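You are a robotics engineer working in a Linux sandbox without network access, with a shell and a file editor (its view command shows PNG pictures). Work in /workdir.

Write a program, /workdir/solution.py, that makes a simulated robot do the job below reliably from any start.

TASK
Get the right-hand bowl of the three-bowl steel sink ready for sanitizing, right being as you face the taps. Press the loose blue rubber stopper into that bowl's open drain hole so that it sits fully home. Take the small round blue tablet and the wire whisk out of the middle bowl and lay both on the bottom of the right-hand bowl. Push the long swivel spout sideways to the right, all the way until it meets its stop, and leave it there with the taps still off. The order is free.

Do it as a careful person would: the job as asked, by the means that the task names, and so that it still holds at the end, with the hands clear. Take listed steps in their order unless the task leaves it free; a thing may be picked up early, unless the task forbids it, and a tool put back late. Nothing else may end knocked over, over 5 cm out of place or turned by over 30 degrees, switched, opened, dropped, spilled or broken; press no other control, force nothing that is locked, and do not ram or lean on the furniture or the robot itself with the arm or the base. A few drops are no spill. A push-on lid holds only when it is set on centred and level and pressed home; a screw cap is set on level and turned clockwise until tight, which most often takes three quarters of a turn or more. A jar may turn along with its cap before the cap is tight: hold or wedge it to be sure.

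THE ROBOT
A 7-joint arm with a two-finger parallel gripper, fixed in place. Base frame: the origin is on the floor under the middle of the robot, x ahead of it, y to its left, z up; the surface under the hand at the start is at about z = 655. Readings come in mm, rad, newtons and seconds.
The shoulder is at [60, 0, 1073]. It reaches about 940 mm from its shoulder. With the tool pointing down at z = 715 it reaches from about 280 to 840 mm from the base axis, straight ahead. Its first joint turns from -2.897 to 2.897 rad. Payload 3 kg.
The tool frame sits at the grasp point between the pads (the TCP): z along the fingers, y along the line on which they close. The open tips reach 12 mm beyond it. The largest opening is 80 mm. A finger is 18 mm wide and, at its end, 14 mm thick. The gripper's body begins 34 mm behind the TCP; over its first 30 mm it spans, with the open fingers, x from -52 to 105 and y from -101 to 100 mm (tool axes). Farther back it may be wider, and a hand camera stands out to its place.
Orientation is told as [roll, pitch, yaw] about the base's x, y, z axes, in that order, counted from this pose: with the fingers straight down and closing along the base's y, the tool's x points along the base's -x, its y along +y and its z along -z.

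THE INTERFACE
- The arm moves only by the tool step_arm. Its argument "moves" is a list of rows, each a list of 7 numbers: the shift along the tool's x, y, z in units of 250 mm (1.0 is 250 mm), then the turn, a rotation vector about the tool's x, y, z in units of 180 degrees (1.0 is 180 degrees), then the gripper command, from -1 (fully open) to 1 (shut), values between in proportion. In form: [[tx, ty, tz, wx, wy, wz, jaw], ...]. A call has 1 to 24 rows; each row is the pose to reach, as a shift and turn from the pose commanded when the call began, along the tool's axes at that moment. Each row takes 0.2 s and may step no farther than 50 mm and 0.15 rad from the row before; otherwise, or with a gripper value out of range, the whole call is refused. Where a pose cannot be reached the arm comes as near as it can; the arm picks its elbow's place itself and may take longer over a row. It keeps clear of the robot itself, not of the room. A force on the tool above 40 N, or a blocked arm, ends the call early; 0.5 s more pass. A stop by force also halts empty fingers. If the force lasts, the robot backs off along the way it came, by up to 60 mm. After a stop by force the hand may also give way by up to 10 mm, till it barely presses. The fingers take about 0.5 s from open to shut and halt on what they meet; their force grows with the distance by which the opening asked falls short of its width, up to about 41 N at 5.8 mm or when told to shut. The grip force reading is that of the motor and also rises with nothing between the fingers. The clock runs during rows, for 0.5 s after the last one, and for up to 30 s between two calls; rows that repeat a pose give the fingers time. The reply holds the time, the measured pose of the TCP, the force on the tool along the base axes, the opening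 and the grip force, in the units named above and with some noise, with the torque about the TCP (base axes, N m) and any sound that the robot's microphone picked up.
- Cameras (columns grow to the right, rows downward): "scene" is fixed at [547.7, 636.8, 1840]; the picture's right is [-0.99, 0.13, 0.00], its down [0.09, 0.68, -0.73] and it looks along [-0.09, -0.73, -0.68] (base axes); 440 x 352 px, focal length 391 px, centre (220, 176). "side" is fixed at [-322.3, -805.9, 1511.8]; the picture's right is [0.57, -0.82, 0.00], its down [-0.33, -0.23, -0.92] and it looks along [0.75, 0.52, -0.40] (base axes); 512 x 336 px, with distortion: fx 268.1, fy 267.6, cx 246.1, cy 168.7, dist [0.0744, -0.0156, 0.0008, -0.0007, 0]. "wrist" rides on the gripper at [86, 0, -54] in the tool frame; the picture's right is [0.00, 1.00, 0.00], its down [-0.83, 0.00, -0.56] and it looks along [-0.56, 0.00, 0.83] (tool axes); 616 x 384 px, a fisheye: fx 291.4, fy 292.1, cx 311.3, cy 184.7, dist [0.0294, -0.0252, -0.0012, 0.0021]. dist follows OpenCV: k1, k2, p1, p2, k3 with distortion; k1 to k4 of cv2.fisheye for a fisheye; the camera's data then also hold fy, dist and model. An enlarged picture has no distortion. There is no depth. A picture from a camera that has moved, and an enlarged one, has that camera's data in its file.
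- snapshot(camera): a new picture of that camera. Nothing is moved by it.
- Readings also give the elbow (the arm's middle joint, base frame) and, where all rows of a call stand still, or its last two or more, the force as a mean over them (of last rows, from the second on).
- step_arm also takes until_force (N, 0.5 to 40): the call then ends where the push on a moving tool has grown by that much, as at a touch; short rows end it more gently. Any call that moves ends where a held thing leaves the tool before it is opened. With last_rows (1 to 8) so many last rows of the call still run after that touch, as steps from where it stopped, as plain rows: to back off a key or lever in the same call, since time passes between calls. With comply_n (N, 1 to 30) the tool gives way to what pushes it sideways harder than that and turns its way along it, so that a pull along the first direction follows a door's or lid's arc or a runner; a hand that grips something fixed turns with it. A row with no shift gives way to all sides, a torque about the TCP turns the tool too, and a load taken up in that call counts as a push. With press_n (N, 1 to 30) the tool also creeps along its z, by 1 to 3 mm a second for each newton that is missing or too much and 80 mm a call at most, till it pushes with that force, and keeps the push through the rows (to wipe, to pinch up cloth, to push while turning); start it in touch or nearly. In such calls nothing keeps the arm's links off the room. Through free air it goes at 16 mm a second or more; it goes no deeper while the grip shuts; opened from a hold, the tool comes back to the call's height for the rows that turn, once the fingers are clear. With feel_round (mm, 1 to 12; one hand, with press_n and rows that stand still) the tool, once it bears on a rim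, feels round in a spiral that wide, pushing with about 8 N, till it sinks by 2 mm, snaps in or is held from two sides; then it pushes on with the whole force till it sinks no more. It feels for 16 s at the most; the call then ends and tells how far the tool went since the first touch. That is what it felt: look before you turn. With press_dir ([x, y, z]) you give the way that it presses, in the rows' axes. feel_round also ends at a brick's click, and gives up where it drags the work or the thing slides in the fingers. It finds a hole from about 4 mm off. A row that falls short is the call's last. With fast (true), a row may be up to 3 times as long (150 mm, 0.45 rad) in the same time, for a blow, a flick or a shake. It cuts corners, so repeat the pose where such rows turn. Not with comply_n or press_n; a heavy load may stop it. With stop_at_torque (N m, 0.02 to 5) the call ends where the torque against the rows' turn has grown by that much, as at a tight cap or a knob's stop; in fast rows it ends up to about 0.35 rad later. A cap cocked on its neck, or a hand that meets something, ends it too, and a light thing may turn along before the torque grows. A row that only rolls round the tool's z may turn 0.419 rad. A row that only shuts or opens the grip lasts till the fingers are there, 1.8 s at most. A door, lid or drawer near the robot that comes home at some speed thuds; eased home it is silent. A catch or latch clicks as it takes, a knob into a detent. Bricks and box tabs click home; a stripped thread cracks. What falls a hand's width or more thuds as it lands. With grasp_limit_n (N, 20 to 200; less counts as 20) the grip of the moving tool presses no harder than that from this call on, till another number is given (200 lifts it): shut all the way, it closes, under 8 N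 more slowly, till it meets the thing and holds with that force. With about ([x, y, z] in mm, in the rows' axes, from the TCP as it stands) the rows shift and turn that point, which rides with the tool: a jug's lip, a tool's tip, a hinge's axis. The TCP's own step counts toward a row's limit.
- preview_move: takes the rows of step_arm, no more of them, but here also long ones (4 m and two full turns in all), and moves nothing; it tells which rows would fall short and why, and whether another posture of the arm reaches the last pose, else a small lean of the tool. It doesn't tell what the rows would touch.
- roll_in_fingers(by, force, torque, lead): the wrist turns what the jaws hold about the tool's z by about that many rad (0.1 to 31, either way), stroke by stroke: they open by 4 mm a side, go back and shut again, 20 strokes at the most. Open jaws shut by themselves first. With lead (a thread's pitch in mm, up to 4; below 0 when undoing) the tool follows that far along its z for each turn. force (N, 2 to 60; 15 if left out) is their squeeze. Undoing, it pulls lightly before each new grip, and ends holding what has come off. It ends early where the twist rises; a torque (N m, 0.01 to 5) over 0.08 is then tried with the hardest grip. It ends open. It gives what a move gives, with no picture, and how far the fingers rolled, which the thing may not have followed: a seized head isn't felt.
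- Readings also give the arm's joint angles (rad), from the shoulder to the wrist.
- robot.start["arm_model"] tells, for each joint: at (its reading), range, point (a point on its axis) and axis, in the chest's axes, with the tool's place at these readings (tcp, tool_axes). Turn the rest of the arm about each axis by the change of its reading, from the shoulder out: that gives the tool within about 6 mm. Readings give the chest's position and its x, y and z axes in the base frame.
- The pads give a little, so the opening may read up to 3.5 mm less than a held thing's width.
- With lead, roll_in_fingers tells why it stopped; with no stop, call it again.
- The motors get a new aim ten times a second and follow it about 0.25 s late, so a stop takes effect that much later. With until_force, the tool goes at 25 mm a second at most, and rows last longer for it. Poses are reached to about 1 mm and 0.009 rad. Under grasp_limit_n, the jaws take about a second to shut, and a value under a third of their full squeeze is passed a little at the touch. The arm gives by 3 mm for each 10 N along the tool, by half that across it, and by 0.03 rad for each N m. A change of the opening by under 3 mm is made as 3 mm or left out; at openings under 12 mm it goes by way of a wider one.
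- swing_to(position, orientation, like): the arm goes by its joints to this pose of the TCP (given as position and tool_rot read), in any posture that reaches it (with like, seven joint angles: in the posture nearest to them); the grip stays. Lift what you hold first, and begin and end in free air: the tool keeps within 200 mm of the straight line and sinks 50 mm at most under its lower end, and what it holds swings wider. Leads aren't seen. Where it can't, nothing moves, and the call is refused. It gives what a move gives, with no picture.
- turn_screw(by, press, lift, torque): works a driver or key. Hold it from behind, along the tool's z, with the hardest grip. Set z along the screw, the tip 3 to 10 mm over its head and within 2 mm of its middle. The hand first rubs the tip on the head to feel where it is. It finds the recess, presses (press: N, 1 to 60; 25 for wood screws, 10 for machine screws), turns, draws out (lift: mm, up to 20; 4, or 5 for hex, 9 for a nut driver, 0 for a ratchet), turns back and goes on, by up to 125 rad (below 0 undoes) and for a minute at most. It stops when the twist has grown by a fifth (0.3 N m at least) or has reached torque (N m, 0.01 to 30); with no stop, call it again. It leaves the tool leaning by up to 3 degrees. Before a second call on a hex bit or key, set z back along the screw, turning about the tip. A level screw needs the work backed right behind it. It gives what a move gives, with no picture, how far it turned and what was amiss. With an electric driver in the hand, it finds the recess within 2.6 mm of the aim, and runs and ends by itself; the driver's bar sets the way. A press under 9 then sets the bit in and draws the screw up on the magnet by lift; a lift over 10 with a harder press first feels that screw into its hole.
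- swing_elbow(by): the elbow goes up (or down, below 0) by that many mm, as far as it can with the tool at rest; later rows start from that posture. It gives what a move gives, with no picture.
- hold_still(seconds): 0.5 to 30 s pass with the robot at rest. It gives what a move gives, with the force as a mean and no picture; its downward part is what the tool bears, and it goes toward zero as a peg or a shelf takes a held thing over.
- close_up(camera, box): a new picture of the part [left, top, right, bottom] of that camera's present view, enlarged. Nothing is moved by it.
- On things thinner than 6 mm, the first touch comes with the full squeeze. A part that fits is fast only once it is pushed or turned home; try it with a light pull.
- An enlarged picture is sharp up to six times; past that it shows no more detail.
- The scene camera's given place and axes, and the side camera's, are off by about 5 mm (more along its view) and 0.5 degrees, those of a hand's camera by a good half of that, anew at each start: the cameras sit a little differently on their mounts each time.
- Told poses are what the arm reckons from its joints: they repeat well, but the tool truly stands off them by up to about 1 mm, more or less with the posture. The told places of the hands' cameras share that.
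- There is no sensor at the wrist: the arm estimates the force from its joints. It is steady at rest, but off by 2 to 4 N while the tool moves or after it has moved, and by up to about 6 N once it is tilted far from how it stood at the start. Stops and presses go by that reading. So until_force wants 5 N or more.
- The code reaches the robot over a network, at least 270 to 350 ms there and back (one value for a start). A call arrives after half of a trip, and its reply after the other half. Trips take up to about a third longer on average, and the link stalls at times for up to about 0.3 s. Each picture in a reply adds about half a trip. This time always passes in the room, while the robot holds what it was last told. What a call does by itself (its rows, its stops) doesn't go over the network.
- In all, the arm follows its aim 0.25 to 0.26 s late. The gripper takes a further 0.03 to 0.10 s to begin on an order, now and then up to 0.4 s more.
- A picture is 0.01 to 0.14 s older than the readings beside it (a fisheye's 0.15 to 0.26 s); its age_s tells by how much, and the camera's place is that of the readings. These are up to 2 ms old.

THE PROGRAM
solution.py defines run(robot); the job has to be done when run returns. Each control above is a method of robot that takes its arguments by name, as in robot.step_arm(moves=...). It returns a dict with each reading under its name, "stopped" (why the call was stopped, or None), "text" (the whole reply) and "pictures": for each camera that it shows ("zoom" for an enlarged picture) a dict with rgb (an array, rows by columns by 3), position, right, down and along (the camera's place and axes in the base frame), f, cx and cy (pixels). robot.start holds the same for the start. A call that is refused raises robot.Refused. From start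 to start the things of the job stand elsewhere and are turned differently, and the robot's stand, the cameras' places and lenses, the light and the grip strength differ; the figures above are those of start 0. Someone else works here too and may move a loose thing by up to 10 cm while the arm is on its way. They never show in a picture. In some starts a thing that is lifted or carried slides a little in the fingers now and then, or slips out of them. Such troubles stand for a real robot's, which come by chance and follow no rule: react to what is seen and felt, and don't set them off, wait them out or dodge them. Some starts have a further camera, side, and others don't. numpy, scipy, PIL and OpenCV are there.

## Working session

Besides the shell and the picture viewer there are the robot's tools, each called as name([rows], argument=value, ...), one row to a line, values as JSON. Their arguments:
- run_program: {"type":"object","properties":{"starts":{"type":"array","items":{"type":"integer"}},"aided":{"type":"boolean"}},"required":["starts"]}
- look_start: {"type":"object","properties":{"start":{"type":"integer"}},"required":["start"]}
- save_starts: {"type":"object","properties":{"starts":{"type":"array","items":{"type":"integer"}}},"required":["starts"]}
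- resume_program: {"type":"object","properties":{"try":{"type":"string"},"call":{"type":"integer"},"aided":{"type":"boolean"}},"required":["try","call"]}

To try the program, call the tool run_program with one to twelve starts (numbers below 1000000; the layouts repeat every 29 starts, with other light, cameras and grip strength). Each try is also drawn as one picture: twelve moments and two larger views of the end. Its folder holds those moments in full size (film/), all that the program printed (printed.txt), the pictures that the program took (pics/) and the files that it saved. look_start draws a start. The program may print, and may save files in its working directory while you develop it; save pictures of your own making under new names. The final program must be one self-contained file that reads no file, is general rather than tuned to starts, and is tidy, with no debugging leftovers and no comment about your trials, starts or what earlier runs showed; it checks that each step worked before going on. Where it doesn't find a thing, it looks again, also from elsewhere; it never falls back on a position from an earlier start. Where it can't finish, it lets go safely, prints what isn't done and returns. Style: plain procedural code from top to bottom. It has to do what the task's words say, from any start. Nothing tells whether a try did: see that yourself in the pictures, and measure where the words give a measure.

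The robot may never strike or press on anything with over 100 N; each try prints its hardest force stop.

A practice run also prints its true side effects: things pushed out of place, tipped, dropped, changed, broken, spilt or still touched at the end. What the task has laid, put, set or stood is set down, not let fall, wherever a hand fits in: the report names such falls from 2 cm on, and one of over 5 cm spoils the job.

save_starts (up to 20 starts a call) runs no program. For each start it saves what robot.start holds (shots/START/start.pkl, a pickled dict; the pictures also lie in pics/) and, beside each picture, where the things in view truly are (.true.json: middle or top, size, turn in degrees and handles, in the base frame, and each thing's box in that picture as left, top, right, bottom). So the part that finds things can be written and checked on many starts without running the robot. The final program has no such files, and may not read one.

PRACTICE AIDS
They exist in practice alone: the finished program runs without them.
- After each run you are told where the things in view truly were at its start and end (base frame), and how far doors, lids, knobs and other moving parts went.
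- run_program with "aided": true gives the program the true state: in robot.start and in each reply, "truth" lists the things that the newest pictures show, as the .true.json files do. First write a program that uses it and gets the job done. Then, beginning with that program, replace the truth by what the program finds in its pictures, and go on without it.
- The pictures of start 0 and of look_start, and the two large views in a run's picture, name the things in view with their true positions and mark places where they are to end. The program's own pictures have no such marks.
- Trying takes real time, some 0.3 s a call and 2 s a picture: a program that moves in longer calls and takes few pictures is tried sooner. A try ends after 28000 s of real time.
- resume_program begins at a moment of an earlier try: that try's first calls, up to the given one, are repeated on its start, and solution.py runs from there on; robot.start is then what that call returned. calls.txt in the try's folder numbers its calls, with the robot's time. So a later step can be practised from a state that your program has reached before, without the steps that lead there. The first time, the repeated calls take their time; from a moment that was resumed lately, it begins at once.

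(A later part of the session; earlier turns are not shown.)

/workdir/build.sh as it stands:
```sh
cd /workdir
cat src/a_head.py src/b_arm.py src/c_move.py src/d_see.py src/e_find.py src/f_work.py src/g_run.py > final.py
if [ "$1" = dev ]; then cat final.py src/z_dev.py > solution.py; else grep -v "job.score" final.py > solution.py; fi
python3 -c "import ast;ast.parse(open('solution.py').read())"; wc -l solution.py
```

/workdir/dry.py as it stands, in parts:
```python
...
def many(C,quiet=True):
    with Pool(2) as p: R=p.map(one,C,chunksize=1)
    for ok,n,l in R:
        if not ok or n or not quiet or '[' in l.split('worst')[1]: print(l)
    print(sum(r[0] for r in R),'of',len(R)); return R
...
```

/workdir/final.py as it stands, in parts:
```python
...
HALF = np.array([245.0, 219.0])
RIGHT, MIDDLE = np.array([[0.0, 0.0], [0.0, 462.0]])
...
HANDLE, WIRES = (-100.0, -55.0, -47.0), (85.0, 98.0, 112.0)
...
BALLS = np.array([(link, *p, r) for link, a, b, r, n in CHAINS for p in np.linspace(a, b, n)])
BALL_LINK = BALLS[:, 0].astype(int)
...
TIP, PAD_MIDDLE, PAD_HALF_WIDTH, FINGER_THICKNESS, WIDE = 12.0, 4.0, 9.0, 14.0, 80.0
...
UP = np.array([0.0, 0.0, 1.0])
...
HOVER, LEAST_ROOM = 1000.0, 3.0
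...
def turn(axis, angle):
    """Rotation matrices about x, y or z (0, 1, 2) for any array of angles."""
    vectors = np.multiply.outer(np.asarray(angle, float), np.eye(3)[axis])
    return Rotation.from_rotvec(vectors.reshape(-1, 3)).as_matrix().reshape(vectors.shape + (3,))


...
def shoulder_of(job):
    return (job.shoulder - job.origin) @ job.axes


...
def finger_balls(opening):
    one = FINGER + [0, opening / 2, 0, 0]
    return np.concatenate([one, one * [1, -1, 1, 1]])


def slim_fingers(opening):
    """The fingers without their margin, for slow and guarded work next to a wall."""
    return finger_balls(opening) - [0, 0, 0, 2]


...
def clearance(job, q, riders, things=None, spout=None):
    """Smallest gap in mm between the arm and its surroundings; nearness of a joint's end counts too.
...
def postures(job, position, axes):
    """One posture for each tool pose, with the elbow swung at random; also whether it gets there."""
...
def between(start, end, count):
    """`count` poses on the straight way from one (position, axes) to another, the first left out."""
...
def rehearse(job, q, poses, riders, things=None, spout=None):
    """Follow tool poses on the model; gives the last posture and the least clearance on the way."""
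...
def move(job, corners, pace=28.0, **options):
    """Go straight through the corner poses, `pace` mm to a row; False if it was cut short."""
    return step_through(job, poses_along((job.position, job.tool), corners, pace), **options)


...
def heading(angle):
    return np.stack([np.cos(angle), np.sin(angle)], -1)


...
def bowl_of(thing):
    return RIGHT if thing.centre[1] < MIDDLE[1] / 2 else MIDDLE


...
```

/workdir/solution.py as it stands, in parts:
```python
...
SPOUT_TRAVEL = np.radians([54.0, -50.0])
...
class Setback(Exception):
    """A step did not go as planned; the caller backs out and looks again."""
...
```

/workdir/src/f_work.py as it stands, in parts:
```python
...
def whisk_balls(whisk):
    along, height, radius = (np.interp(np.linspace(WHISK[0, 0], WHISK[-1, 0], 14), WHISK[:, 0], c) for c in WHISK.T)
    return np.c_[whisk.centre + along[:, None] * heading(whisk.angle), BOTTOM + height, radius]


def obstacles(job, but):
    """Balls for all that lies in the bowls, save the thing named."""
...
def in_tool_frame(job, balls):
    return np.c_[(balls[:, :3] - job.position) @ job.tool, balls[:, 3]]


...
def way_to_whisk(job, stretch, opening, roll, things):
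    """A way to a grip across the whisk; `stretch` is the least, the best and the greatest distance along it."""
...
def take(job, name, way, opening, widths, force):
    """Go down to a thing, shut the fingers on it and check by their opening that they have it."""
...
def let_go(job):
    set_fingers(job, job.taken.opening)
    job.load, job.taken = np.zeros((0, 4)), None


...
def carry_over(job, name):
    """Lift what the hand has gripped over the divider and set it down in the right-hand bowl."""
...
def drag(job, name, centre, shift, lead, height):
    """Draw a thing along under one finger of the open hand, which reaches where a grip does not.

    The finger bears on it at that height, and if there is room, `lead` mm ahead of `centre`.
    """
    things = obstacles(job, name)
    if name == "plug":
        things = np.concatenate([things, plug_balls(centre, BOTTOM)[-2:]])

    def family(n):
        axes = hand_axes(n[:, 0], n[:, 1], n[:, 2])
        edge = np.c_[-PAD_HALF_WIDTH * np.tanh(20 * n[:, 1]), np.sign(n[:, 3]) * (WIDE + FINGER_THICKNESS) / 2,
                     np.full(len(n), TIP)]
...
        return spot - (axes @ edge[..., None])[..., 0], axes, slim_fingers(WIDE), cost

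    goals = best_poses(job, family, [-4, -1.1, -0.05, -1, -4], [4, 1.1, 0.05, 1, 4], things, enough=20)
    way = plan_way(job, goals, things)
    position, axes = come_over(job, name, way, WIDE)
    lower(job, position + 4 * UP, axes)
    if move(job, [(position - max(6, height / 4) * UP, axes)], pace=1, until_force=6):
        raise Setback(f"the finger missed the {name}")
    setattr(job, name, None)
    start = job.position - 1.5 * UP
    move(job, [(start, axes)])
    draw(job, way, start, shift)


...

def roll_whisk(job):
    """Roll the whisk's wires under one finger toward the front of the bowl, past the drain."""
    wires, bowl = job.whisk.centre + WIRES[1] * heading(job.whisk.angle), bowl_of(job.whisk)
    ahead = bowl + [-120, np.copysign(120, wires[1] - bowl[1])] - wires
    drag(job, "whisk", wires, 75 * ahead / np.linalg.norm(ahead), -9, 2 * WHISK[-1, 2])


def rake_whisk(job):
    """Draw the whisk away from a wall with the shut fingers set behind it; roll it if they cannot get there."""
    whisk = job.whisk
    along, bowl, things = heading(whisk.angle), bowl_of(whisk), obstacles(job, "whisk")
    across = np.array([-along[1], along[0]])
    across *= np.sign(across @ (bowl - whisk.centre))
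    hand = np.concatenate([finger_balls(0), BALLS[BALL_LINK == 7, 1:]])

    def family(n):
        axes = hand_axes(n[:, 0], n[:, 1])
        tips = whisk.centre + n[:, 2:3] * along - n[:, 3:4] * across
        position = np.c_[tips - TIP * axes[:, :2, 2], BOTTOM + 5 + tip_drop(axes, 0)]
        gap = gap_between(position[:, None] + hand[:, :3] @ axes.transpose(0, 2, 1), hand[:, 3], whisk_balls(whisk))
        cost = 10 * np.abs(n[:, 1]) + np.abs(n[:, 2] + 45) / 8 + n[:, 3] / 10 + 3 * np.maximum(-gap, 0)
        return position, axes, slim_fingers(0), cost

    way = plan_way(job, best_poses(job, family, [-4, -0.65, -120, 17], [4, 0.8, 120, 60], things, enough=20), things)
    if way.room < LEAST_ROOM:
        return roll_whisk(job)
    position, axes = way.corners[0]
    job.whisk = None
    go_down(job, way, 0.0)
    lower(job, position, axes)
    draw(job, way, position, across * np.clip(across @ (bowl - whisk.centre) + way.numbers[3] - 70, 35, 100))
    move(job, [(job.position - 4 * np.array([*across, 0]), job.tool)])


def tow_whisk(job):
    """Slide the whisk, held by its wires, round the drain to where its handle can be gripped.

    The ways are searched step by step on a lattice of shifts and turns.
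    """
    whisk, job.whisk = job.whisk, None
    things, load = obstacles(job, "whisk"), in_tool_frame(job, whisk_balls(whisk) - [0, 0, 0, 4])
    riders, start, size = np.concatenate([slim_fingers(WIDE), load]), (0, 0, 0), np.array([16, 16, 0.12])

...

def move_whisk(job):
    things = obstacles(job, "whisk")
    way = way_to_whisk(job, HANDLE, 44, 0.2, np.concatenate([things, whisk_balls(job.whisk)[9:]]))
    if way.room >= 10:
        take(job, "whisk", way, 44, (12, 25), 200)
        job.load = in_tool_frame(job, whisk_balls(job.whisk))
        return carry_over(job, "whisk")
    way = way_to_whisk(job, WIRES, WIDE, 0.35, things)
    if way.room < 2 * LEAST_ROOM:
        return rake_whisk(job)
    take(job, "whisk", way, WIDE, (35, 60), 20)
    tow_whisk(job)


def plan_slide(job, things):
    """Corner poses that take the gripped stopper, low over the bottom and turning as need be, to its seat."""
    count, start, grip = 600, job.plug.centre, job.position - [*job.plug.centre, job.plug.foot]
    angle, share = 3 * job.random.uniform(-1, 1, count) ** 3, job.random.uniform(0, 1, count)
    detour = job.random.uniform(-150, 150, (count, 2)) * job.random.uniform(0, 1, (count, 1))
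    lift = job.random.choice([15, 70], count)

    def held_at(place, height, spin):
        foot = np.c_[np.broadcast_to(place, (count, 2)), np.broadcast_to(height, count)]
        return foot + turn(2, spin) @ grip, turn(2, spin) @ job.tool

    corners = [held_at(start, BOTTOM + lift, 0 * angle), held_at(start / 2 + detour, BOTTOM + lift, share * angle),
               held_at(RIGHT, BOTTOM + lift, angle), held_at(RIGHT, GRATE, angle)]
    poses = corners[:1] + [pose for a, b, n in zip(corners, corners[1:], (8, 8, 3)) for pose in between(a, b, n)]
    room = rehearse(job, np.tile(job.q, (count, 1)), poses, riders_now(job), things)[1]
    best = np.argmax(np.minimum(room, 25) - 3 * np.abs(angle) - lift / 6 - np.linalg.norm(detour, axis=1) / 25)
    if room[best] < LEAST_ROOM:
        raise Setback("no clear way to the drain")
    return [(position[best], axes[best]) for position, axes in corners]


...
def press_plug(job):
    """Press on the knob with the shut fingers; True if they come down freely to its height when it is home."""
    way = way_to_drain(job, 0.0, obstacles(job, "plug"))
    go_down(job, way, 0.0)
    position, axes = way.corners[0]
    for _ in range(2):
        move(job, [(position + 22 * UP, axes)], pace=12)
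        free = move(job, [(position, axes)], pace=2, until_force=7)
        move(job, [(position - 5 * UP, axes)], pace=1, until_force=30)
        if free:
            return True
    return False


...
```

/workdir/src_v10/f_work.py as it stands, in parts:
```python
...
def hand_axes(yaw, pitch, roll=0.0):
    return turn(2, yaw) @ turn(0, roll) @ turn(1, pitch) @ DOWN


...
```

```bash
cd /workdir && python3 - <<'EOF'
p='src/f_work.py'; s=open(p).read()
def rep(a,b):
    global s
    assert s.count(a)==1,(s.count(a),a)
    s=s.replace(a,b)
roll=s[s.index('def roll_whisk('):s.index('def rake_whisk(')]
rep(roll,'')
rep('''    """Draw the whisk away from a wall with the shut fingers set behind it; roll it if they cannot get there."""''',
    '''    """Draw the whisk away from a wall with the shut fingers set behind it; False if that is not possible."""''')
rep('''    hand = np.concatenate([finger_balls(0), BALLS[BALL_LINK == 7, 1:]])
''','''    if across @ (bowl - whisk.centre) < 95:
        return False
    hand = np.concatenate([finger_balls(0), BALLS[BALL_LINK == 7, 1:]])
''')
rep('''        return roll_whisk(job)
''','''        return False
''')
rep('''    move(job, [(job.position - 4 * np.array([*across, 0]), job.tool)])
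''','''    move(job, [(job.position - 4 * np.array([*across, 0]), job.tool)])
    return True
''')
rep(s[s.index('def tow_whisk('):s.index('def plan_slide(')],
'''def plan_tow(job, whisk, things):
    """Corner poses that slide the whisk, held by its wires, to where its handle can be gripped, or else nearer.

    The ways are searched step by step on a lattice of shifts and turns.
    """
    load = in_tool_frame(job, whisk_balls(whisk) - [0, 0, 0, 4])
    riders, start, size = np.concatenate([slim_fingers(WIDE), load]), (0, 0, 0), np.array([16, 16, 0.12])

    def pose(cells):
        return job.position + 3 * UP + cells * size * [1, 1, 0], turn(2, (cells * size)[..., 2]) @ job.tool

    ways, front, tried = {start: [start]}, {start: job.q}, {start}
    while True:
        origins = {tuple(np.add(cell, step) - 1): cell for cell in front for step in np.ndindex(3, 3, 3)}
        cells = [cell for cell in origins if cell not in tried]
        if not cells:
            break
        tried.update(cells)
        before = [origins[cell] for cell in cells]
        q = np.array([front[cell] for cell in before])
        q, room = rehearse(job, q, between(pose(before), pose(cells), 2), riders, things)
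        front = {cell: posture for cell, posture, gap in zip(cells, q, room) if gap > LEAST_ROOM}
        ways.update({cell: ways[origins[cell]] + [cell] for cell in front})
    ends = list(ways) * 2
    position, axes = pose(ends)
    yaw = whisk.angle + (ends * size)[:, 2] + np.repeat([0, np.pi], len(ways))
    grips = hand_axes(yaw, job.random.uniform(-0.2, 0.2, len(ends)))
    q, reached = postures(job, position + axes @ load[4, :3], grips)
    room = np.where(reached, clearance(job, q, finger_balls(44), things), 0).clip(0, 30)
    far = np.linalg.norm((position - shoulder_of(job))[:, :2], axis=1).clip(740)
    aside = np.abs(position[:, :2] - bowl_of(whisk)).max(1).clip(100)
    best = np.argmax(10 * room * (room > 15) - far - aside - [len(ways[end]) for end in ends])
    job.score = room[best], len(ways), len(tried), len(ways[ends[best]])
    return [pose(cell) for cell in ways[ends[best]]]


def tow_whisk(job):
    """Take the whisk lightly by its wires and slide it along the bottom; False if they cannot be gripped."""
    things = obstacles(job, "whisk")
    way = way_to_whisk(job, WIRES, WIDE, 0.35, things)
    if way.room < 2 * LEAST_ROOM:
        return False
    take(job, "whisk", way, WIDE, (35, 60), 20)
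    whisk, job.whisk = job.whisk, None
    move(job, plan_tow(job, whisk, things), pace=6, until_force=15)
    let_go(job)
    return True


'''+roll+'''def move_whisk(job):
    """Carry the whisk over by its handle, or else bring the handle within the hand's reach."""
    way = way_to_whisk(job, HANDLE, 44, 0.2, np.concatenate([obstacles(job, "whisk"), whisk_balls(job.whisk)[9:]]))
    if way.room >= 10:
        take(job, "whisk", way, 44, (12, 25), 200)
        job.load = in_tool_frame(job, whisk_balls(job.whisk))
        carry_over(job, "whisk")
    elif not (rake_whisk(job) or tow_whisk(job)):
        roll_whisk(job)


''')
open(p,'w').write(s)
EOF
sh build.sh dev; cat > mc3.py <<'EOF'
from dry import *
def cases(seed,n,stands):
    rng=np.random.default_rng(seed); C=[]
    while len(C)<n:
        s=rng.choice(stands); P,T,W,a=things(s)
        W=W+rng.uniform(40,100)*heading(rng.uniform(0,7)); a=a+rng.normal(0,.25)
        B=whisk_balls(SimpleNamespace(centre=W,angle=a)); ends=np.array([W+144*heading(a),W-144*heading(a)])
        if (np.abs(B[:,:2]-MIDDLE)+B[:,3:]<HALF-12).all() and (np.abs(ends-MIDDLE)<HALF-12).all() and (np.linalg.norm(B[:,:2]-MIDDLE,axis=1)-B[:,3]>25).all() and (np.linalg.norm(B[:,:2]-T,axis=1)-B[:,3]>20).all(): C.append((s,P,T,W,a))
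    return C
if __name__=='__main__':
    R=many(cases(int(sys.argv[1]),int(sys.argv[2]),eval(sys.argv[3])),True)
    for k in ('rake','tow','roll'): print(k,sum(k+'_whisk' in r[2] for r in R))
EOF
(timeout 3000 python3 mc3.py 0 70 "[s for s in range(29) if s!=27]" > mc3a.txt; timeout 1500 python3 mc3.py 1 14 "[27]" > mc3b.txt) 2>&1 | tail -5; cut -c1-230 mc3a.txt mc3b.txt
```

```text
1447 solution.py
Still running in the background as job /tmp/bash_jobs.1000/40e72f378f8c (pid 6325).
```

```bash
cd /workdir && cut -c1-260 mc3a.txt mc3b.txt; cat /tmp/bash_jobs.1000/40e72f378f8c/stderr | tail -5
```

```text
19 [-446  512] P[-195   96] T[ -89 -154] W[94 30] 273 t285 cpu22 worst 6 (87, [-1, -2, 678]) All done. {}
25 [-446  512] P[  68 -164] T[-108  -78] W[101  41] 272 t272 cpu24 worst 1 (74, [-2, 1, 678]) All done. {}
21 [-564  470] P[-95 -53] T[  12 -193] W[110  17] 70 t285 cpu24 worst 10 (154, [-62, 92, 671]) All done. {}
25 [-446  512] P[  68 -164] T[-108  -78] W[79 24] 262 t272 cpu25 worst 1 (74, [-2, 1, 678]) All done. {}
28 [-564  455] P[ -46 -121] T[-116  -49] W[188  34] 274 t321 cpu26 worst 9 (179, [208, 546, 678]) All done. {'rake_whisk': 1}
2 [-546  412] P[-125 -148] T[ -34 -125] W[ 42 183] 356 t430 cpu49 worst 8 (299, [-120, 580, 675]) All done. {'rake_whisk': 4, 'tow_whisk': 3, 'roll_whisk': 3}
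21 [-564  470] P[-95 -53] T[  12 -193] W[176  27] 78 t319 cpu25 worst 10 (154, [-62, 92, 671]) All done. {'rake_whisk': 1}
25 [-446  512] P[  68 -164] T[-108  -78] W[71 -5] 289 t268 cpu21 worst 1 (74, [-2, 1, 678]) All done. {}
21 [-564  470] P[-95 -53] T[  12 -193] W[133   2] 69 t282 cpu23 worst 10 (154, [-62, 92, 671]) All done. {}
70 of 70
rake 17
tow 3
roll 1
27 [-764  270] P[-22 179] T[-58 -89] W[100  40] 277 t555 cpu65 worst 1 (72, [-2, -1, 678]) All done. {'rake_whisk': 7, 'tow_whisk': 7, 'roll_whisk': 3, 'hook_spout': 1}
27 [-764  270] P[-22 179] T[-58 -89] W[121  34] 263 t525 cpu62 worst 1 (72, [-2, -1, 678]) All done. {'rake_whisk': 6, 'tow_whisk': 6, 'roll_whisk': 3, 'hook_spout': 1}
27 [-764  270] P[-22 179] T[-58 -89] W[112 -16] 267 t510 cpu59 worst 1 (72, [-2, -1, 678]) All done. {'rake_whisk': 6, 'tow_whisk': 6, 'roll_whisk': 3, 'hook_spout': 1}
27 [-764  270] P[-22 179] T[-58 -89] W[62 31] 264 t469 cpu50 worst 1 (72, [-2, -1, 678]) All done. {'rake_whisk': 5, 'tow_whisk': 5, 'roll_whisk': 1, 'hook_spout': 1}
27 [-764  270] P[-22 179] T[-58 -89] W[152  51] 260 t269 cpu118 worst 1 (72, [-2, -1, 678]) Not done: the whisk {'no room for the hand there': 15, 'rake_whisk': 15, 'tow_whisk': 15, 'roll_whisk': 15, 'hook_spout': 1}
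27 [-764  270] P[-22 179] T[-58 -89] W[129  54] 268 t276 cpu119 worst 1 (72, [-2, -1, 678]) Not done: the whisk {'no room for the hand there': 15, 'rake_whisk': 15, 'tow_whisk': 15, 'roll_whisk': 15, 'hook_spout': 1}
27 [-764  270] P[-22 179] T[-58 -89] W[115  15] 262 t559 cpu59 worst 1 (72, [-2, -1, 678]) All done. {'rake_whisk': 7, 'tow_whisk': 7, 'roll_whisk': 3, 'hook_spout': 1}
27 [-764  270] P[-22 179] T[-58 -89] W[ 84 -14] 274 t486 cpu49 worst 1 (72, [-2, -1, 678]) All done. {'rake_whisk': 5, 'tow_whisk': 5, 'roll_whisk': 2, 'hook_spout': 1}
27 [-764  270] P[-22 179] T[-58 -89] W[118  44] 262 t506 cpu53 worst 1 (72, [-2, -1, 678]) All done. {'rake_whisk': 6, 'tow_whisk': 6, 'roll_whisk': 3, 'hook_spout': 1}
27 [-764  270] P[-22 179] T[-58 -89] W[121  62] 283 t276 cpu114 worst 1 (72, [-2, -1, 678]) Not done: the whisk {'no room for the hand there': 15, 'rake_whisk': 15, 'tow_whisk': 15, 'roll_whisk': 15, 'hook_spout': 1}
27 [-764  270] P[-22 179] T[-58 -89] W[70 36] 255 t447 cpu45 worst 1 (72, [-2, -1, 678]) All done. {'rake_whisk': 4, 'tow_whisk': 4, 'roll_whisk': 1, 'hook_spout': 1}
27 [-764  270] P[-22 179] T[-58 -89] W[140  28] 246 t453 cpu47 worst 1 (72, [-2, -1, 678]) All done. {'rake_whisk': 4, 'tow_whisk': 4, 'roll_whisk': 2, 'hook_spout': 1}
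27 [-764  270] P[-22 179] T[-58 -89] W[42 21] 273 t443 cpu42 worst 1 (72, [-2, -1, 678]) All done. {'rake_whisk': 4, 'tow_whisk': 4, 'roll_whisk': 1, 'hook_spout': 1}
27 [-764  270] P[-22 179] T[-58 -89] W[ 69 -17] 281 t486 cpu47 worst 1 (72, [-2, -1, 678]) All done. {'rake_whisk': 5, 'tow_whisk': 5, 'roll_whisk': 2, 'hook_spout': 1}
11 of 14
rake 14
tow 14
roll 14
```

run_program(starts=[56,85,114,172], aided=true)

```text
start 56: the program ran to its end; ended at 498 s after 178 calls; force stops 1, the hardest at 40 N; side effects: none; picture: runs/025_start56/film.png
truly, at the start (base frame, mm): sink stopper middle [649.0, 460.0, 681.0], turned -98.0 degrees; sanitize sink drain top [790.0, 350.0, 639.0], turned -45.0 degrees; sanitizer tablet middle [486.0, 572.0, 660.0], turned 133.0 degrees; sanitize sink top [790.0, 350.0, 655.0], turned -45.0 degrees; whisk middle [466.0, 784.0, 682.0], turned -45.0 degrees; sink spout middle [467.0, 837.0, 1142.0], turned to -45.0 degrees (shut -52.0, open 52.0)
truly, at the end (base frame, mm): sink stopper middle [789.0, 350.0, 665.0], turned -163.0 degrees; sanitize sink drain top [790.0, 350.0, 639.0], turned -45.0 degrees; sanitizer tablet middle [703.0, 310.0, 660.0], turned -166.0 degrees; sanitize sink top [790.0, 350.0, 655.0], turned -45.0 degrees; whisk middle [826.0, 267.0, 673.0], turned 31.0 degrees; sink spout middle [652.0, 662.0, 1142.0], turned to 52.0 degrees (shut -52.0, open 52.0); cold tap middle [722.0, 746.0, 1057.0], turned to 0.0 degrees (shut 0.0, open 90.0)
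truly, parts that move: sink spout turns from -52 (shut) to 52 (open) degrees: -45 at the start, -45 to 52 on the way, 52 at the end; cold tap turns from 0 (shut) to 90 (open) degrees: 0 at the start, 0 to 0 on the way, 0 at the end; hot tap turns from 0 (shut) to 90 (open) degrees: 0 at the start, 0 to 0 on the way, 0 at the end; pot soap knob turns from 0 (shut) to 90 (open) degrees: 0 at the start, 0 to 0 on the way, 0 at the end; presoak button slides from 0 (shut) to 4 (open) mm: -0 at the start, -0 to -0 on the way, -0 at the end
All done.

start 85: the program ran to its end; ended at 539 s after 193 calls; force stops 1, the hardest at 40 N; side effects: none; picture: runs/025_start85/film.png
truly, at the start (base frame, mm): sink stopper middle [649.0, 460.0, 681.0], turned -98.0 degrees; sanitize sink drain top [791.0, 349.0, 639.0], turned -45.0 degrees; sanitizer tablet middle [486.0, 572.0, 660.0], turned 133.0 degrees; sanitize sink top [791.0, 349.0, 655.0], turned -45.0 degrees; whisk middle [466.0, 784.0, 682.0], turned -45.0 degrees; sink spout middle [467.0, 837.0, 1142.0], turned to -45.0 degrees (shut -52.0, open 52.0)
truly, at the end (base frame, mm): sink stopper middle [792.0, 350.0, 665.0], turned -162.0 degrees; sanitize sink drain top [791.0, 349.0, 639.0], turned -45.0 degrees; sanitizer tablet middle [704.0, 308.0, 660.0], turned 161.0 degrees; sanitize sink top [791.0, 349.0, 655.0], turned -45.0 degrees; whisk middle [828.0, 260.0, 681.0], turned 19.0 degrees; sink spout middle [652.0, 662.0, 1142.0], turned to 52.0 degrees (shut -52.0, open 52.0); presoak button middle [1081.0, 250.0, 1218.0], slid to -0.0 (shut 0.0, open 4.0); cold tap middle [722.0, 746.0, 1057.0], turned to 0.0 degrees (shut 0.0, open 90.0)
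truly, parts that move: sink spout turns from -52 (shut) to 52 (open) degrees: -45 at the start, -45 to 52 on the way, 52 at the end; cold tap turns from 0 (shut) to 90 (open) degrees: 0 at the start, 0 to 0 on the way, 0 at the end; presoak button slides from 0 (shut) to 4 (open) mm: -0 at the start, -0 to -0 on the way, -0 at the end; hot tap turns from 0 (shut) to 90 (open) degrees: 0 at the start, 0 to 0 on the way, 0 at the end; pot soap knob turns from 0 (shut) to 90 (open) degrees: 0 at the start, 0 to 0 on the way, 0 at the end
Setback: the finger missed the whisk
All done.

start 114: the program ran to its end; ended at 614 s after 221 calls; force stops 0; side effects: none; picture: runs/025_start114/film.png
truly, at the start (base frame, mm): sink stopper middle [649.0, 460.0, 681.0], turned -98.0 degrees; sanitize sink drain top [791.0, 349.0, 639.0], turned -45.0 degrees; sanitizer tablet middle [486.0, 572.0, 660.0], turned 133.0 degrees; sanitize sink top [791.0, 349.0, 655.0], turned -45.0 degrees; whisk middle [466.0, 784.0, 682.0], turned -45.0 degrees; sink spout middle [467.0, 837.0, 1142.0], turned to -45.0 degrees (shut -52.0, open 52.0)
truly, at the end (base frame, mm): sink stopper middle [792.0, 350.0, 665.0], turned -163.0 degrees; sanitize sink drain top [791.0, 349.0, 639.0], turned -45.0 degrees; sanitizer tablet middle [682.0, 329.0, 660.0], turned 50.0 degrees; sanitize sink top [791.0, 349.0, 655.0], turned -45.0 degrees; whisk middle [706.0, 268.0, 674.0], turned 166.0 degrees; sink spout middle [652.0, 662.0, 1142.0], turned to 52.0 degrees (shut -52.0, open 52.0); cold tap middle [722.0, 746.0, 1057.0], turned to 0.0 degrees (shut 0.0, open 90.0); presoak button middle [1081.0, 250.0, 1218.0], slid to -0.0 (shut 0.0, open 4.0)
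truly, parts that move: sink spout turns from -52 (shut) to 52 (open) degrees: -45 at the start, -45 to 52 on the way, 52 at the end; cold tap turns from 0 (shut) to 90 (open) degrees: 0 at the start, 0 to 0 on the way, 0 at the end; hot tap turns from 0 (shut) to 90 (open) degrees: 0 at the start, 0 to 0 on the way, 0 at the end; presoak button slides from 0 (shut) to 4 (open) mm: -0 at the start, -0 to -0 on the way, -0 at the end; pot soap knob turns from 0 (shut) to 90 (open) degrees: 0 at the start, 0 to 0 on the way, 0 at the end
Setback: the fingers missed the tablet (opening 0 mm)
Setback: the finger missed the whisk
Setback: the finger missed the whisk
All done.

start 172: the program ran to its end; ended at 518 s after 189 calls; force stops 0; side effects: none; picture: runs/025_start172/film.png
truly, at the start (base frame, mm): sink stopper middle [649.0, 460.0, 681.0], turned -98.0 degrees; sanitize sink drain top [791.0, 349.0, 639.0], turned -45.0 degrees; sanitizer tablet middle [486.0, 572.0, 660.0], turned 133.0 degrees; sanitize sink top [791.0, 349.0, 655.0], turned -45.0 degrees; whisk middle [466.0, 784.0, 682.0], turned -45.0 degrees; sink spout middle [467.0, 837.0, 1142.0], turned to -45.0 degrees (shut -52.0, open 52.0)
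truly, at the end (base frame, mm): sink stopper middle [792.0, 348.0, 665.0], turned -159.0 degrees; sanitize sink drain top [791.0, 349.0, 639.0], turned -45.0 degrees; sanitizer tablet middle [709.0, 298.0, 660.0], turned -179.0 degrees; sanitize sink top [791.0, 349.0, 655.0], turned -45.0 degrees; whisk middle [830.0, 249.0, 674.0], turned 20.0 degrees; sink spout middle [652.0, 662.0, 1142.0], turned to 52.0 degrees (shut -52.0, open 52.0); cold tap middle [722.0, 746.0, 1057.0], turned to 0.0 degrees (shut 0.0, open 90.0); presoak button middle [1081.0, 250.0, 1218.0], slid to -0.0 (shut 0.0, open 4.0)
truly, parts that move: sink spout turns from -52 (shut) to 52 (open) degrees: -45 at the start, -45 to 52 on the way, 52 at the end; cold tap turns from 0 (shut) to 90 (open) degrees: 0 at the start, 0 to 0 on the way, 0 at the end; hot tap turns from 0 (shut) to 90 (open) degrees: 0 at the start, 0 to 0 on the way, 0 at the end; presoak button slides from 0 (shut) to 4 (open) mm: -0 at the start, -0 to -0 on the way, -0 at the end; pot soap knob turns from 0 (shut) to 90 (open) degrees: 0 at the start, 0 to 0 on the way, 0 at the end
All done.
```

```bash
cd /workdir && for s in 56 85 114 172; do echo == $s; grep -E "find whisk|drag|tow_whisk|Setback|! " runs/025_start$s/log.txt | grep -v "changed by as much" | sed -e 's/array//g' -e 's/find whisk \[[^]]*\]//' -e 's/(the readings.*af//' | cut -c1-150 | awk 'NR<=30' | sed -e "s/('err.*//" ; done; grep -h -E "leant|hardest press" runs/025_start*/log.txt | head -3
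```

```text
== 56
      ! step_arm 117.2 stopped in row 4: the force on the tool passed its limit at 40 N  [793.6, 353.8, 705.1] [0.8, -1.2, 2.0] 0.0 []
     seen (([ 75., 535.]), 270) true (([ 77., 535.]), 682, 0) 
     seen (([ 75., 536.]), 270) true (([ 77., 535.]), 682, 0) 
  tow_whisk [] -> False t 191.6 [ -86.4  464.5 1077. ] 79.5
     seen (([ 77., 536.]), 271) true (([ 77., 535.]), 682, 0) 
  drag ['whisk'] ->  t 222.5 [-23.8 430.  718.4] 79.5
     seen (([ 47., 519.]), 273) true (([ 41., 518.]), 678, 72) 
  tow_whisk [] -> False t 231.9 [ -88.1  464.  1066.4] 79.5
     seen (([ 47., 517.]), 273) true (([ 41., 518.]), 678, 72) 
  drag ['whisk'] ->  t 269.2 [-53.9 408.4 717. ] 79.5
     seen (([ 33., 504.]), 271) true (([ 27., 499.]), 673, 125) 
     seen (([ 35., 508.]), 271) true (([ 27., 499.]), 673, 125) 
  tow_whisk [] -> True t 343.0 [-76.6 504.5 688.4] 79.5
     seen (([-71., 410.]), 93) true (([-65., 413.]), 673, 125) 
     seen (([-71., 410.]), 94) true (([-65., 413.]), 673, 125) 
     seen (([-30., -80.]), 342) true (([-33., -85.]), 673, 125) 
     seen (([-31., -79.]), 342) true (([-33., -85.]), 673, 125) 
== 85
     seen (([ 77., 538.]), 270) true (([ 78., 537.]), 682, 0) 
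     seen (([ 77., 538.]), 270) true (([ 78., 537.]), 682, 0) 
  tow_whisk [] -> False t 190.6 [ -86.1  463.8 1075.8] 79.5
     seen (([ 78., 537.]), 271) true (([ 78., 537.]), 682, 0) 
      ! step_arm 217.0 stopped in row 20: the force on the tool passed its limit at 40 N (the readings are from a [482.5, 671.1, 718.9] [0.0, 1.1, 0.2
  drag ['whisk'] ->  t 217.0 [  9.9 445.9 718.9] 79.5
     seen (([ 56., 533.]), 276) true (([ 53., 531.]), 681, 36) 
  tow_whisk [] -> False t 226.3 [ -86.2  464.2 1064.2] 79.5
     seen (([ 59., 532.]), 277) true (([ 53., 531.]), 681, 36) 
  drag FAILED Setback('the finger missed the whisk') [ 42.1 466.2 709. ] t 249.1
Setback: the finger missed the whisk
     seen (([ 50., 530.]), 271) true (([ 44., 532.]), 681, 36) 
  tow_whisk [] -> False t 259.2 [ -87.6  459.1 1070. ] 79.5
     seen (([ 49., 531.]), 272) true (([ 44., 532.]), 681, 36) 
  drag ['whisk'] ->  t 290.6 [-39.8 433.2 718.8] 79.5
     seen (([ 55., 515.]), 252) true (([ 51., 518.]), 679, 52) 
     seen (([ 57., 520.]), 251) true (([ 51., 518.]), 679, 52) 
  tow_whisk [] -> True t 331.1 [-43.3 369.1 687.9] 79.9
     seen (([ 41., 429.]), 217) true (([ 40., 436.]), 680, 54) 
     seen (([ 44., 432.]), 217) true (([ 40., 436.]), 680, 54) 
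  tow_whisk [] -> True t 389.7 [-66.  500.7 687.8] 79.9
     seen (([-35., 410.]), 110) true (([-30., 409.]), 680, 54) 
     seen (([-36., 406.]), 110) true (([-30., 409.]), 680, 54) 
     seen (([-35., -87.]), 333) true (([-37., -89.]), 681, 36) 
     seen (([-34., -88.]), 333) true (([-37., -89.]), 681, 36) 
== 114
     seen (([ 75., 537.]), 271) true (([ 77., 537.]), 682, 0) 
  take FAILED Setback('the fingers missed the tablet (opening 0 mm)') [-57.7 372.5 668.8] t 150.9
Setback: the fingers missed the tablet (opening 0 mm)
     seen (([ 75., 537.]), 271) true (([ 77., 537.]), 682, 0) 
     seen (([ 75., 536.]), 271) true (([ 77., 537.]), 682, 0) 
  tow_whisk [] -> False t 219.6 [ -38.2  418.  1078.8] 80.0
     seen (([ 77., 536.]), 271) true (([ 77., 537.]), 682, 0) 
  drag ['whisk'] ->  t 253.2 [-21.6 441.7 720.7] 80.0
     seen (([ 58., 521.]), 277) true (([ 54., 521.]), 681, 36) 
  tow_whisk [] -> False t 263.0 [ -87.7  460.7 1065.7] 80.0
     seen (([ 62., 525.]), 278) true (([ 54., 521.]), 681, 36) 
  drag FAILED Setback('the finger missed the whisk') [ 45.1 461.2 709.5] t 285.6
Setback: the finger missed the whisk
     seen (([ 47., 520.]), 274) true (([ 38., 520.]), 678, 72) 
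  tow_whisk [] -> False t 295.6 [ -85.1  462.7 1070.4] 80.0
     seen (([ 49., 521.]), 275) true (([ 38., 520.]), 678, 72) 
  drag FAILED Setback('the finger missed the whisk') [ 37.3 464.2 708.9] t 318.7
Setback: the finger missed the whisk
     seen (([ 39., 519.]), 270) true (([ 31., 520.]), 678, 72) 
  tow_whisk [] -> False t 329.2 [ -86.   461.6 1074.6] 80.0
     seen (([ 41., 516.]), 271) true (([ 31., 520.]), 678, 72) 
  drag ['whisk'] ->  t 366.1 [-60.8 375.5 717.1] 80.0
     seen (([ 53., 484.]), 237) true (([ 44., 483.]), 674, 108) 
     seen (([ 54., 484.]), 236) true (([ 44., 483.]), 674, 108) 
  tow_whisk [] -> True t 402.5 [-34.4 367.6 688.7] 79.7
     seen (([ 40., 436.]), 224) true (([ 31., 437.]), 674, 108) 
     seen (([ 40., 436.]), 223) true (([ 31., 437.]), 674, 108) 
  tow_whisk [] -> True t 461.6 [-79.7 481.1 689.2] 79.7
     seen (([-40., 393.]), 114) true (([-36., 399.]), 674, 108) 
     seen (([-38., 389.]), 115) true (([-36., 399.]), 674, 108) 
== 172
     seen (([ 75., 539.]), 272) true (([ 79., 538.]), 682, 0) 
     seen (([ 75., 538.]), 271) true (([ 79., 538.]), 682, 0) 
  tow_whisk [] -> False t 183.9 [ -84.8  464.  1072.1] 79.7
     seen (([ 78., 539.]), 271) true (([ 79., 538.]), 682, 0) 
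  drag ['whisk'] ->  t 220.6 [-21.4 437.3 719.3] 79.7
     seen (([ 29., 516.]), 278) true (([ 26., 517.]), 679, 63) 
  tow_whisk [] -> False t 228.9 [ -29.9  410.4 1076.3] 79.7
     seen (([ 31., 513.]), 279) true (([ 26., 517.]), 679, 63) 
  drag ['whisk'] ->  t 258.3 [-60.7 383.  714.6] 79.7
     seen (([ 52., 504.]), 255) true (([ 45., 498.]), 674, 108) 
     seen (([ 54., 504.]), 255) true (([ 45., 498.]), 674, 108) 
  tow_whisk [] -> True t 297.3 [-39.5 366.5 689.6] 79.7
     seen (([ 34., 446.]), 227) true (([ 24., 446.]), 674, 108) 
     seen (([ 31., 445.]), 228) true (([ 24., 446.]), 674, 108) 
  tow_whisk [] -> True t 358.5 [-82.5 485.8 689.1] 79.4
     seen (([-66., 385.]), 101) true (([-59., 392.]), 674, 108) 
     seen (([-65., 383.]), 100) true (([-59., 392.]), 674, 108) 
     seen (([-40., -93.]), 331) true (([-42., -98.]), 674, 108) 
     seen (([-42., -93.]), 331) true (([-42., -98.]), 674, 108) 
```

```bash
cd /workdir && python3 - <<'EOF'
p='src/f_work.py'; s=open(p).read()
def rep(a,b):
    global s
    assert s.count(a)==1,(s.count(a),a)
    s=s.replace(a,b)
rep('''    if move(job, [(position - max(6, height / 4) * UP, axes)], pace=1, until_force=6):
        raise Setback(f"the finger missed the {name}")
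''','''    touched = not move(job, [(position - max(6, height / 4) * UP, axes)], pace=1, until_force=6)
    if not touched and name != "whisk":
        raise Setback(f"the finger missed the {name}")
''')
rep('''    The finger bears on it at that height, and if there is room, `lead` mm ahead of `centre`.
''','''    The finger bears on it at that height, and if there is room, `lead` mm ahead of `centre`.
    A whisk may roll ahead as the finger comes down; it is then pushed from behind.
''')
open(p,'w').write(s)
EOF
sh build.sh; awk 'length>120{print FILENAME": "FNR}' solution.py; python3 -m pyflakes solution.py 2>/dev/null; grep -n -E "open\(|pickle|truth|score\b.*job|job\.score|print" solution.py; sed -n '/^def drag(/,/^def plan_slide/p;/^def plan_push/,/^# -* the job/p' solution.py
```

```text
1378 solution.py
622:    point, score = summit(grid, steps(sample(job, picture, grid).mean(-1), pairs, 0.6).mean(0))
1352:            print("Setback:", trouble)
1356:                print("Setback while backing out:", trouble)
1370:        print("Nothing is done: the sink could not be measured.")
1378:    print("Not done: " + "; ".join(undone) if undone else "All done.")
def drag(job, name, centre, shift, lead, height):
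    """Draw a thing along under one finger of the open hand, which reaches where a grip does not.

    The finger bears on it at that height, and if there is room, `lead` mm ahead of `centre`.
    A whisk may roll ahead as the finger comes down; it is then pushed from behind.
    """
    things = obstacles(job, name)
    if name == "plug":
        things = np.concatenate([things, plug_balls(centre, BOTTOM)[-2:]])

    def family(n):
        axes = hand_axes(n[:, 0], n[:, 1], n[:, 2])
        edge = np.c_[-PAD_HALF_WIDTH * np.tanh(20 * n[:, 1]), np.sign(n[:, 3]) * (WIDE + FINGER_THICKNESS) / 2,
                     np.full(len(n), TIP)]
        spot = np.c_[centre + lead * heading(n[:, 4]), np.full(len(n), BOTTOM + height)]
        cost = 10 * np.abs(n[:, 1]) + 30 * np.abs(n[:, 2]) - 8 * heading(n[:, 4]) @ shift / np.linalg.norm(shift)
        return spot - (axes @ edge[..., None])[..., 0], axes, slim_fingers(WIDE), cost

    goals = best_poses(job, family, [-4, -1.1, -0.05, -1, -4], [4, 1.1, 0.05, 1, 4], things, enough=20)
    way = plan_way(job, goals, things)
    position, axes = come_over(job, name, way, WIDE)
    lower(job, position + 4 * UP, axes)
    touched = not move(job, [(position - max(6, height / 4) * UP, axes)], pace=1, until_force=6)
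    if not touched and name != "whisk":
        raise Setback(f"the finger missed the {name}")
    setattr(job, name, None)
    start = job.position - 1.5 * UP
    move(job, [(start, axes)])
    draw(job, way, start, shift)


def drag_disc(job, name, lead, height):
    """Drag a round thing away from the walls, toward its bowl's drain."""
    thing = getattr(job, name)
    inward = bowl_of(thing) - thing.centre
    length = min(55, np.linalg.norm(inward) - 95)
    if length < 10:
        raise Setback(f"no room for the hand at the {name}")
    drag(job, name, thing.centre, length * inward / np.linalg.norm(inward), lead, height)


def move_tablet(job):
    way = plan_way(job, tablet_grips(job), obstacles(job, "tablet"))
    if way.room < LEAST_ROOM:
        return drag_disc(job, "tablet", 0, TABLET_HEIGHT)
    take(job, "tablet", way, 38, (6, 27), 25)
    job.load = in_tool_frame(job, np.array([[*job.tablet.centre, BOTTOM + 5, TABLET_RADIUS]]))
    carry_over(job, "tablet")


def rake_whisk(job):
    """Draw the whisk away from a wall with the shut fingers set behind it; False if that is not possible."""
    whisk = job.whisk
    along, bowl, things = heading(whisk.angle), bowl_of(whisk), obstacles(job, "whisk")
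    across = np.array([-along[1], along[0]])
    across *= np.sign(across @ (bowl - whisk.centre))
    if across @ (bowl - whisk.centre) < 95:
        return False
    hand = np.concatenate([finger_balls(0), BALLS[BALL_LINK == 7, 1:]])

    def family(n):
        axes = hand_axes(n[:, 0], n[:, 1])
        tips = whisk.centre + n[:, 2:3] * along - n[:, 3:4] * across
        position = np.c_[tips - TIP * axes[:, :2, 2], BOTTOM + 5 + tip_drop(axes, 0)]
        gap = gap_between(position[:, None] + hand[:, :3] @ axes.transpose(0, 2, 1), hand[:, 3], whisk_balls(whisk))
        cost = 10 * np.abs(n[:, 1]) + np.abs(n[:, 2] + 45) / 8 + n[:, 3] / 10 + 3 * np.maximum(-gap, 0)
        return position, axes, slim_fingers(0), cost

    way = plan_way(job, best_poses(job, family, [-4, -0.65, -120, 17], [4, 0.8, 120, 60], things, enough=20), things)
    if way.room < LEAST_ROOM:
        return False
    position, axes = way.corners[0]
    job.whisk = None
    go_down(job, way, 0.0)
    lower(job, position, axes)
    draw(job, way, position, across * np.clip(across @ (bowl - whisk.centre) + way.numbers[3] - 70, 35, 100))
    move(job, [(job.position - 4 * np.array([*across, 0]), job.tool)])
    return True


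def plan_tow(job, whisk, things):
    """Corner poses that slide the whisk, held by its wires, to where its handle can be gripped, or else nearer.

    The ways are searched step by step on a lattice of shifts and turns.
    """
    load = in_tool_frame(job, whisk_balls(whisk) - [0, 0, 0, 4])
    riders, start, size = np.concatenate([slim_fingers(WIDE), load]), (0, 0, 0), np.array([16, 16, 0.12])

    def pose(cells):
        return job.position + 3 * UP + cells * size * [1, 1, 0], turn(2, (cells * size)[..., 2]) @ job.tool

    ways, front, tried = {start: [start]}, {start: job.q}, {start}
    while True:
        origins = {tuple(np.add(cell, step) - 1): cell for cell in front for step in np.ndindex(3, 3, 3)}
        cells = [cell for cell in origins if cell not in tried]
        if not cells:
            break
        tried.update(cells)
        before = [origins[cell] for cell in cells]
        q = np.array([front[cell] for cell in before])
        q, room = rehearse(job, q, between(pose(before), pose(cells), 2), riders, things)
        front = {cell: posture for cell, posture, gap in zip(cells, q, room) if gap > LEAST_ROOM}
        ways.update({cell: ways[origins[cell]] + [cell] for cell in front})
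    ends = list(ways) * 2
    position, axes = pose(ends)
    yaw = whisk.angle + (ends * size)[:, 2] + np.repeat([0, np.pi], len(ways))
    grips = hand_axes(yaw, job.random.uniform(-0.2, 0.2, len(ends)))
    q, reached = postures(job, position + axes @ load[4, :3], grips)
    room = np.where(reached, clearance(job, q, finger_balls(44), things), 0).clip(0, 30)
    far = np.linalg.norm((position - shoulder_of(job))[:, :2], axis=1).clip(740)
    aside = np.abs(position[:, :2] - bowl_of(whisk)).max(1).clip(100)
    best = np.argmax(10 * room * (room > 15) - far - aside - [len(ways[end]) for end in ends])
    return [pose(cell) for cell in ways[ends[best]]]


def tow_whisk(job):
    """Take the whisk lightly by its wires and slide it along the bottom; False if they cannot be gripped."""
    things = obstacles(job, "whisk")
    way = way_to_whisk(job, WIRES, WIDE, 0.35, things)
    if way.room < 2 * LEAST_ROOM:
        return False
    take(job, "whisk", way, WIDE, (35, 60), 20)
    whisk, job.whisk = job.whisk, None
    move(job, plan_tow(job, whisk, things), pace=6, until_force=15)
    let_go(job)
    return True


def roll_whisk(job):
    """Roll the whisk's wires under one finger toward the front of the bowl, past the drain."""
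    wires, bowl = job.whisk.centre + WIRES[1] * heading(job.whisk.angle), bowl_of(job.whisk)
    ahead = bowl + [-120, np.copysign(120, wires[1] - bowl[1])] - wires
    drag(job, "whisk", wires, 75 * ahead / np.linalg.norm(ahead), -9, 2 * WHISK[-1, 2])


def move_whisk(job):
    """Carry the whisk over by its handle, or else bring the handle within the hand's reach."""
    way = way_to_whisk(job, HANDLE, 44, 0.2, np.concatenate([obstacles(job, "whisk"), whisk_balls(job.whisk)[9:]]))
    if way.room >= 10:
        take(job, "whisk", way, 44, (12, 25), 200)
        job.load = in_tool_frame(job, whisk_balls(job.whisk))
        carry_over(job, "whisk")
    elif not (rake_whisk(job) or tow_whisk(job)):
        roll_whisk(job)


def plan_slide(job, things):
def plan_push(job):
    """A posture above the spout's left side, the tool's pose beside it for any angle and lift, and the room."""
    first, last = job.spout[0] + 0.15, SPOUT_TRAVEL[1]
    farther = max(first, last, key=lambda angle: np.linalg.norm(spout_points(angle)[-1] - shoulder_of(job)))

    def pose(n, angle, lift=0.0):
        axes = turn(2, (first - angle) * n[..., 3]) @ hand_axes(n[..., 0], n[..., 1])
        tips = [*PIVOT, SPOUT[3, 1] - 14 + lift] + n[..., 2:3] * [-np.cos(angle), np.sin(angle), 0]
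        return tips - TIP * axes[..., 2], axes

    def tube(angle):
        return np.c_[spout_points(min(angle - 0.08, job.spout[0])), np.full(40, 6.0)]

    def family(n):
        return *pose(n, farther, 60), finger_balls(0), 25 * np.abs(n[:, 1]) + np.abs(n[:, 2] - 265) / 5

    goals = best_poses(job, family, [-4, -1.5, 230, 0], [4, 1.5, 305, 1], spout=tube(farther), enough=20, keep=80)
    back = [pose(goals.numbers, angle, 60) for angle in np.linspace(farther, first, 22)]
    top = rehearse(job, goals.q, back, finger_balls(0))[0]
    q, room = top, goals.room
    for angle, lift in [(first, 60), (first, 30)] + [(angle, 0) for angle in np.linspace(first, last, 22)]:
        q, gap = rehearse(job, q, [pose(goals.numbers, angle, lift)], finger_balls(0), spout=tube(angle))
        room = np.minimum(room, gap)
    best = np.argmax(np.minimum(room, 20) - goals.cost - awkwardness(job, top) - awkwardness(job, q))
    return top[best], lambda angle, lift=0.0: pose(goals.numbers[best], angle, lift), room[best]


def hook_spout(job):
    """Push a far-off spout part of the way round with the left finger of the open hand, which straddles it."""
    first, last = job.spout[0], job.spout[0] / 3
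    stations = [(first, 15, 65), (first, 15, 30), (first, 15, 0), *[(a, 0, 0) for a in np.linspace(first, last, 8)],
                (last, 15, 0), (last, 15, 65)]

    def pose(n, angle, gap, lift):
        side = np.sign(n[..., :1])
        axes = hand_axes(np.pi * (n[..., 0] < 0) - first + n[..., 1], n[..., 2], n[..., 3])
        contact = [*PIVOT, SPOUT[3, 1]] + n[..., 4:] * [-np.cos(angle), np.sin(angle), 0]
        return contact - side * (WIDE / 2 - 12 - gap) * axes[..., 1] + (6 - lift) * axes[..., 2], axes

    def family(n):
        return *pose(n, first, 15, 0), finger_balls(WIDE), 15 * np.abs(n[:, 2]) + 15 * np.abs(n[:, 3])

    def tube(angle):
        return np.c_[spout_points(angle), np.full(40, 6.0)]

    goals = best_poses(job, family, [-1, 0, -0.5, -0.75, 250], [1, 0.4, 0.5, 0.75, 300], spout=tube(first), keep=80)
    top, room = rehearse(job, goals.q, [pose(goals.numbers, *station) for station in stations[2::-1]],
                         finger_balls(WIDE), spout=tube(first))
    q = top
    for station in stations:
        q, gap = rehearse(job, q, [pose(goals.numbers, *station)], finger_balls(WIDE), spout=tube(station[0]))
        room = np.minimum(room, gap)
    best = np.argmax(np.minimum(room, 20) - goals.cost)
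    if room[best] < LEAST_ROOM:
        raise Setback("no room to push the spout")
    poses = [pose(goals.numbers[best], *station) for station in stations]
    go_up(job)
    set_fingers(job, WIDE)
    travel(job, top[best])
    job.spout = list(np.linspace(last, first, 6))
    if move(job, poses[:3], pace=5, until_force=8):
        move(job, poses[3:-1], pace=5)
    move(job, [(job.position - 65 * job.tool[:, 2], job.tool)], pace=10)


def push_spout(job):
    """Push the spout with the side of the shut fingers, round to the right until it goes no farther."""
    def angle_now():
        tips = job.position + TIP * job.tool[:, 2]
        return np.arctan2(tips[1] - PIVOT[1], PIVOT[0] - tips[0])

    top, pose, room = plan_push(job)
    if room < LEAST_ROOM:
        return hook_spout(job)
    first, last = job.spout[0] + 0.15, SPOUT_TRAVEL[1]
    go_up(job)
    set_fingers(job, 0.0)
    travel(job, top)
    if not move(job, [pose(first, 60), pose(first)], pace=5, until_force=8):
        raise Setback("met something beside the spout")
    job.spout = list(np.linspace(last, job.spout[0], 12))
    if step_through(job, [pose(angle) for angle in np.arange(first, last + 0.22, -0.02)[1:]]):
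        drag, extra = np.hypot(*job.reply["ft_force"][:2]), 0.0
        for _ in range(4):
            before = angle_now()
            poses = [pose(angle) for angle in np.arange(before, last - 0.02, -0.005)[1:]]
            if step_through(job, poses, until_force=min(10 + extra, 36)) or before - angle_now() < 0.006:
                break
            extra = drag
    back = angle_now() + 0.06
    move(job, [pose(back), pose(back, 60)], pace=10)


# ---------------------------------------------------------------- the job
```

```bash
cd /workdir && python3 - <<'EOF'
p='src/f_work.py'; s=open(p).read()
def rep(a,b):
    global s
    assert s.count(a)==1,(s.count(a),a)
    s=s.replace(a,b)
rep('drag, extra = np.hypot','friction, extra = np.hypot'); rep('            extra = drag\n','            extra = friction\n')
rep('''with the left finger of the open hand, which straddles it."""
    first, last = job.spout[0], job.spout[0] / 3
''','''with the left finger of the open hand, which straddles it.

    Each station of the move is the spout's angle, the finger's gap from it and how far the hand is drawn back.
    """
    first, last = job.spout[0], max(job.spout[0] - 0.55, SPOUT_TRAVEL[1] + 0.1)
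''')
rep('''with the shut fingers set behind it; False if that is not possible."""''','''with the shut fingers set behind it; False if that cannot help."""''')
open(p,'w').write(s)
EOF
sh build.sh; awk 'length>120{print FILENAME": "FNR}' solution.py; python3 - <<'EOF'
import ast,re
s=open('/workdir/solution.py').read(); t=ast.parse(s)
names=[n.name for n in t.body if isinstance(n,(ast.FunctionDef,ast.ClassDef))]+[x.id for n in t.body if isinstance(n,ast.Assign) for y in n.targets for x in ast.walk(y) if isinstance(x,ast.Name)]
print('unused',[n for n in names if len(re.findall(r'\b'+n+r'\b',s))<2])
F={n.name for n in t.body if isinstance(n,ast.FunctionDef)}
for f in t.body:
    if isinstance(f,ast.FunctionDef):
        st={x.id for x in ast.walk(f) if isinstance(x,ast.Name) and isinstance(x.ctx,ast.Store)}; ld={x.id for x in ast.walk(f) if isinstance(x,ast.Name) and isinstance(x.ctx,ast.Load)}
        if st-ld-{'_'} or st&F: print(f.name,st-ld-{'_'},st&F)
EOF
python3 dry.py 27 0 | cut -c1-200; md5sum solution.py
```

```text
1381 solution.py
unused []
27 [-764  270] P[-22 179] T[-58 -89] W[78 75] 270 t526 cpu54 worst 1 (72, [-2, -1, 678]) All done. {'rake_whisk': 6, 'tow_whisk': 6, 'roll_whisk': 3, 'hook_spout': 1}
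0 [-496  462] P[ 74 120] T[-115  -86] W[153   3] 89 t312 cpu28 worst 24  All done. {'rake_whisk': 1}
2 of 2
894a8235926baa1bdb5be0cb3402de1e  solution.py
```

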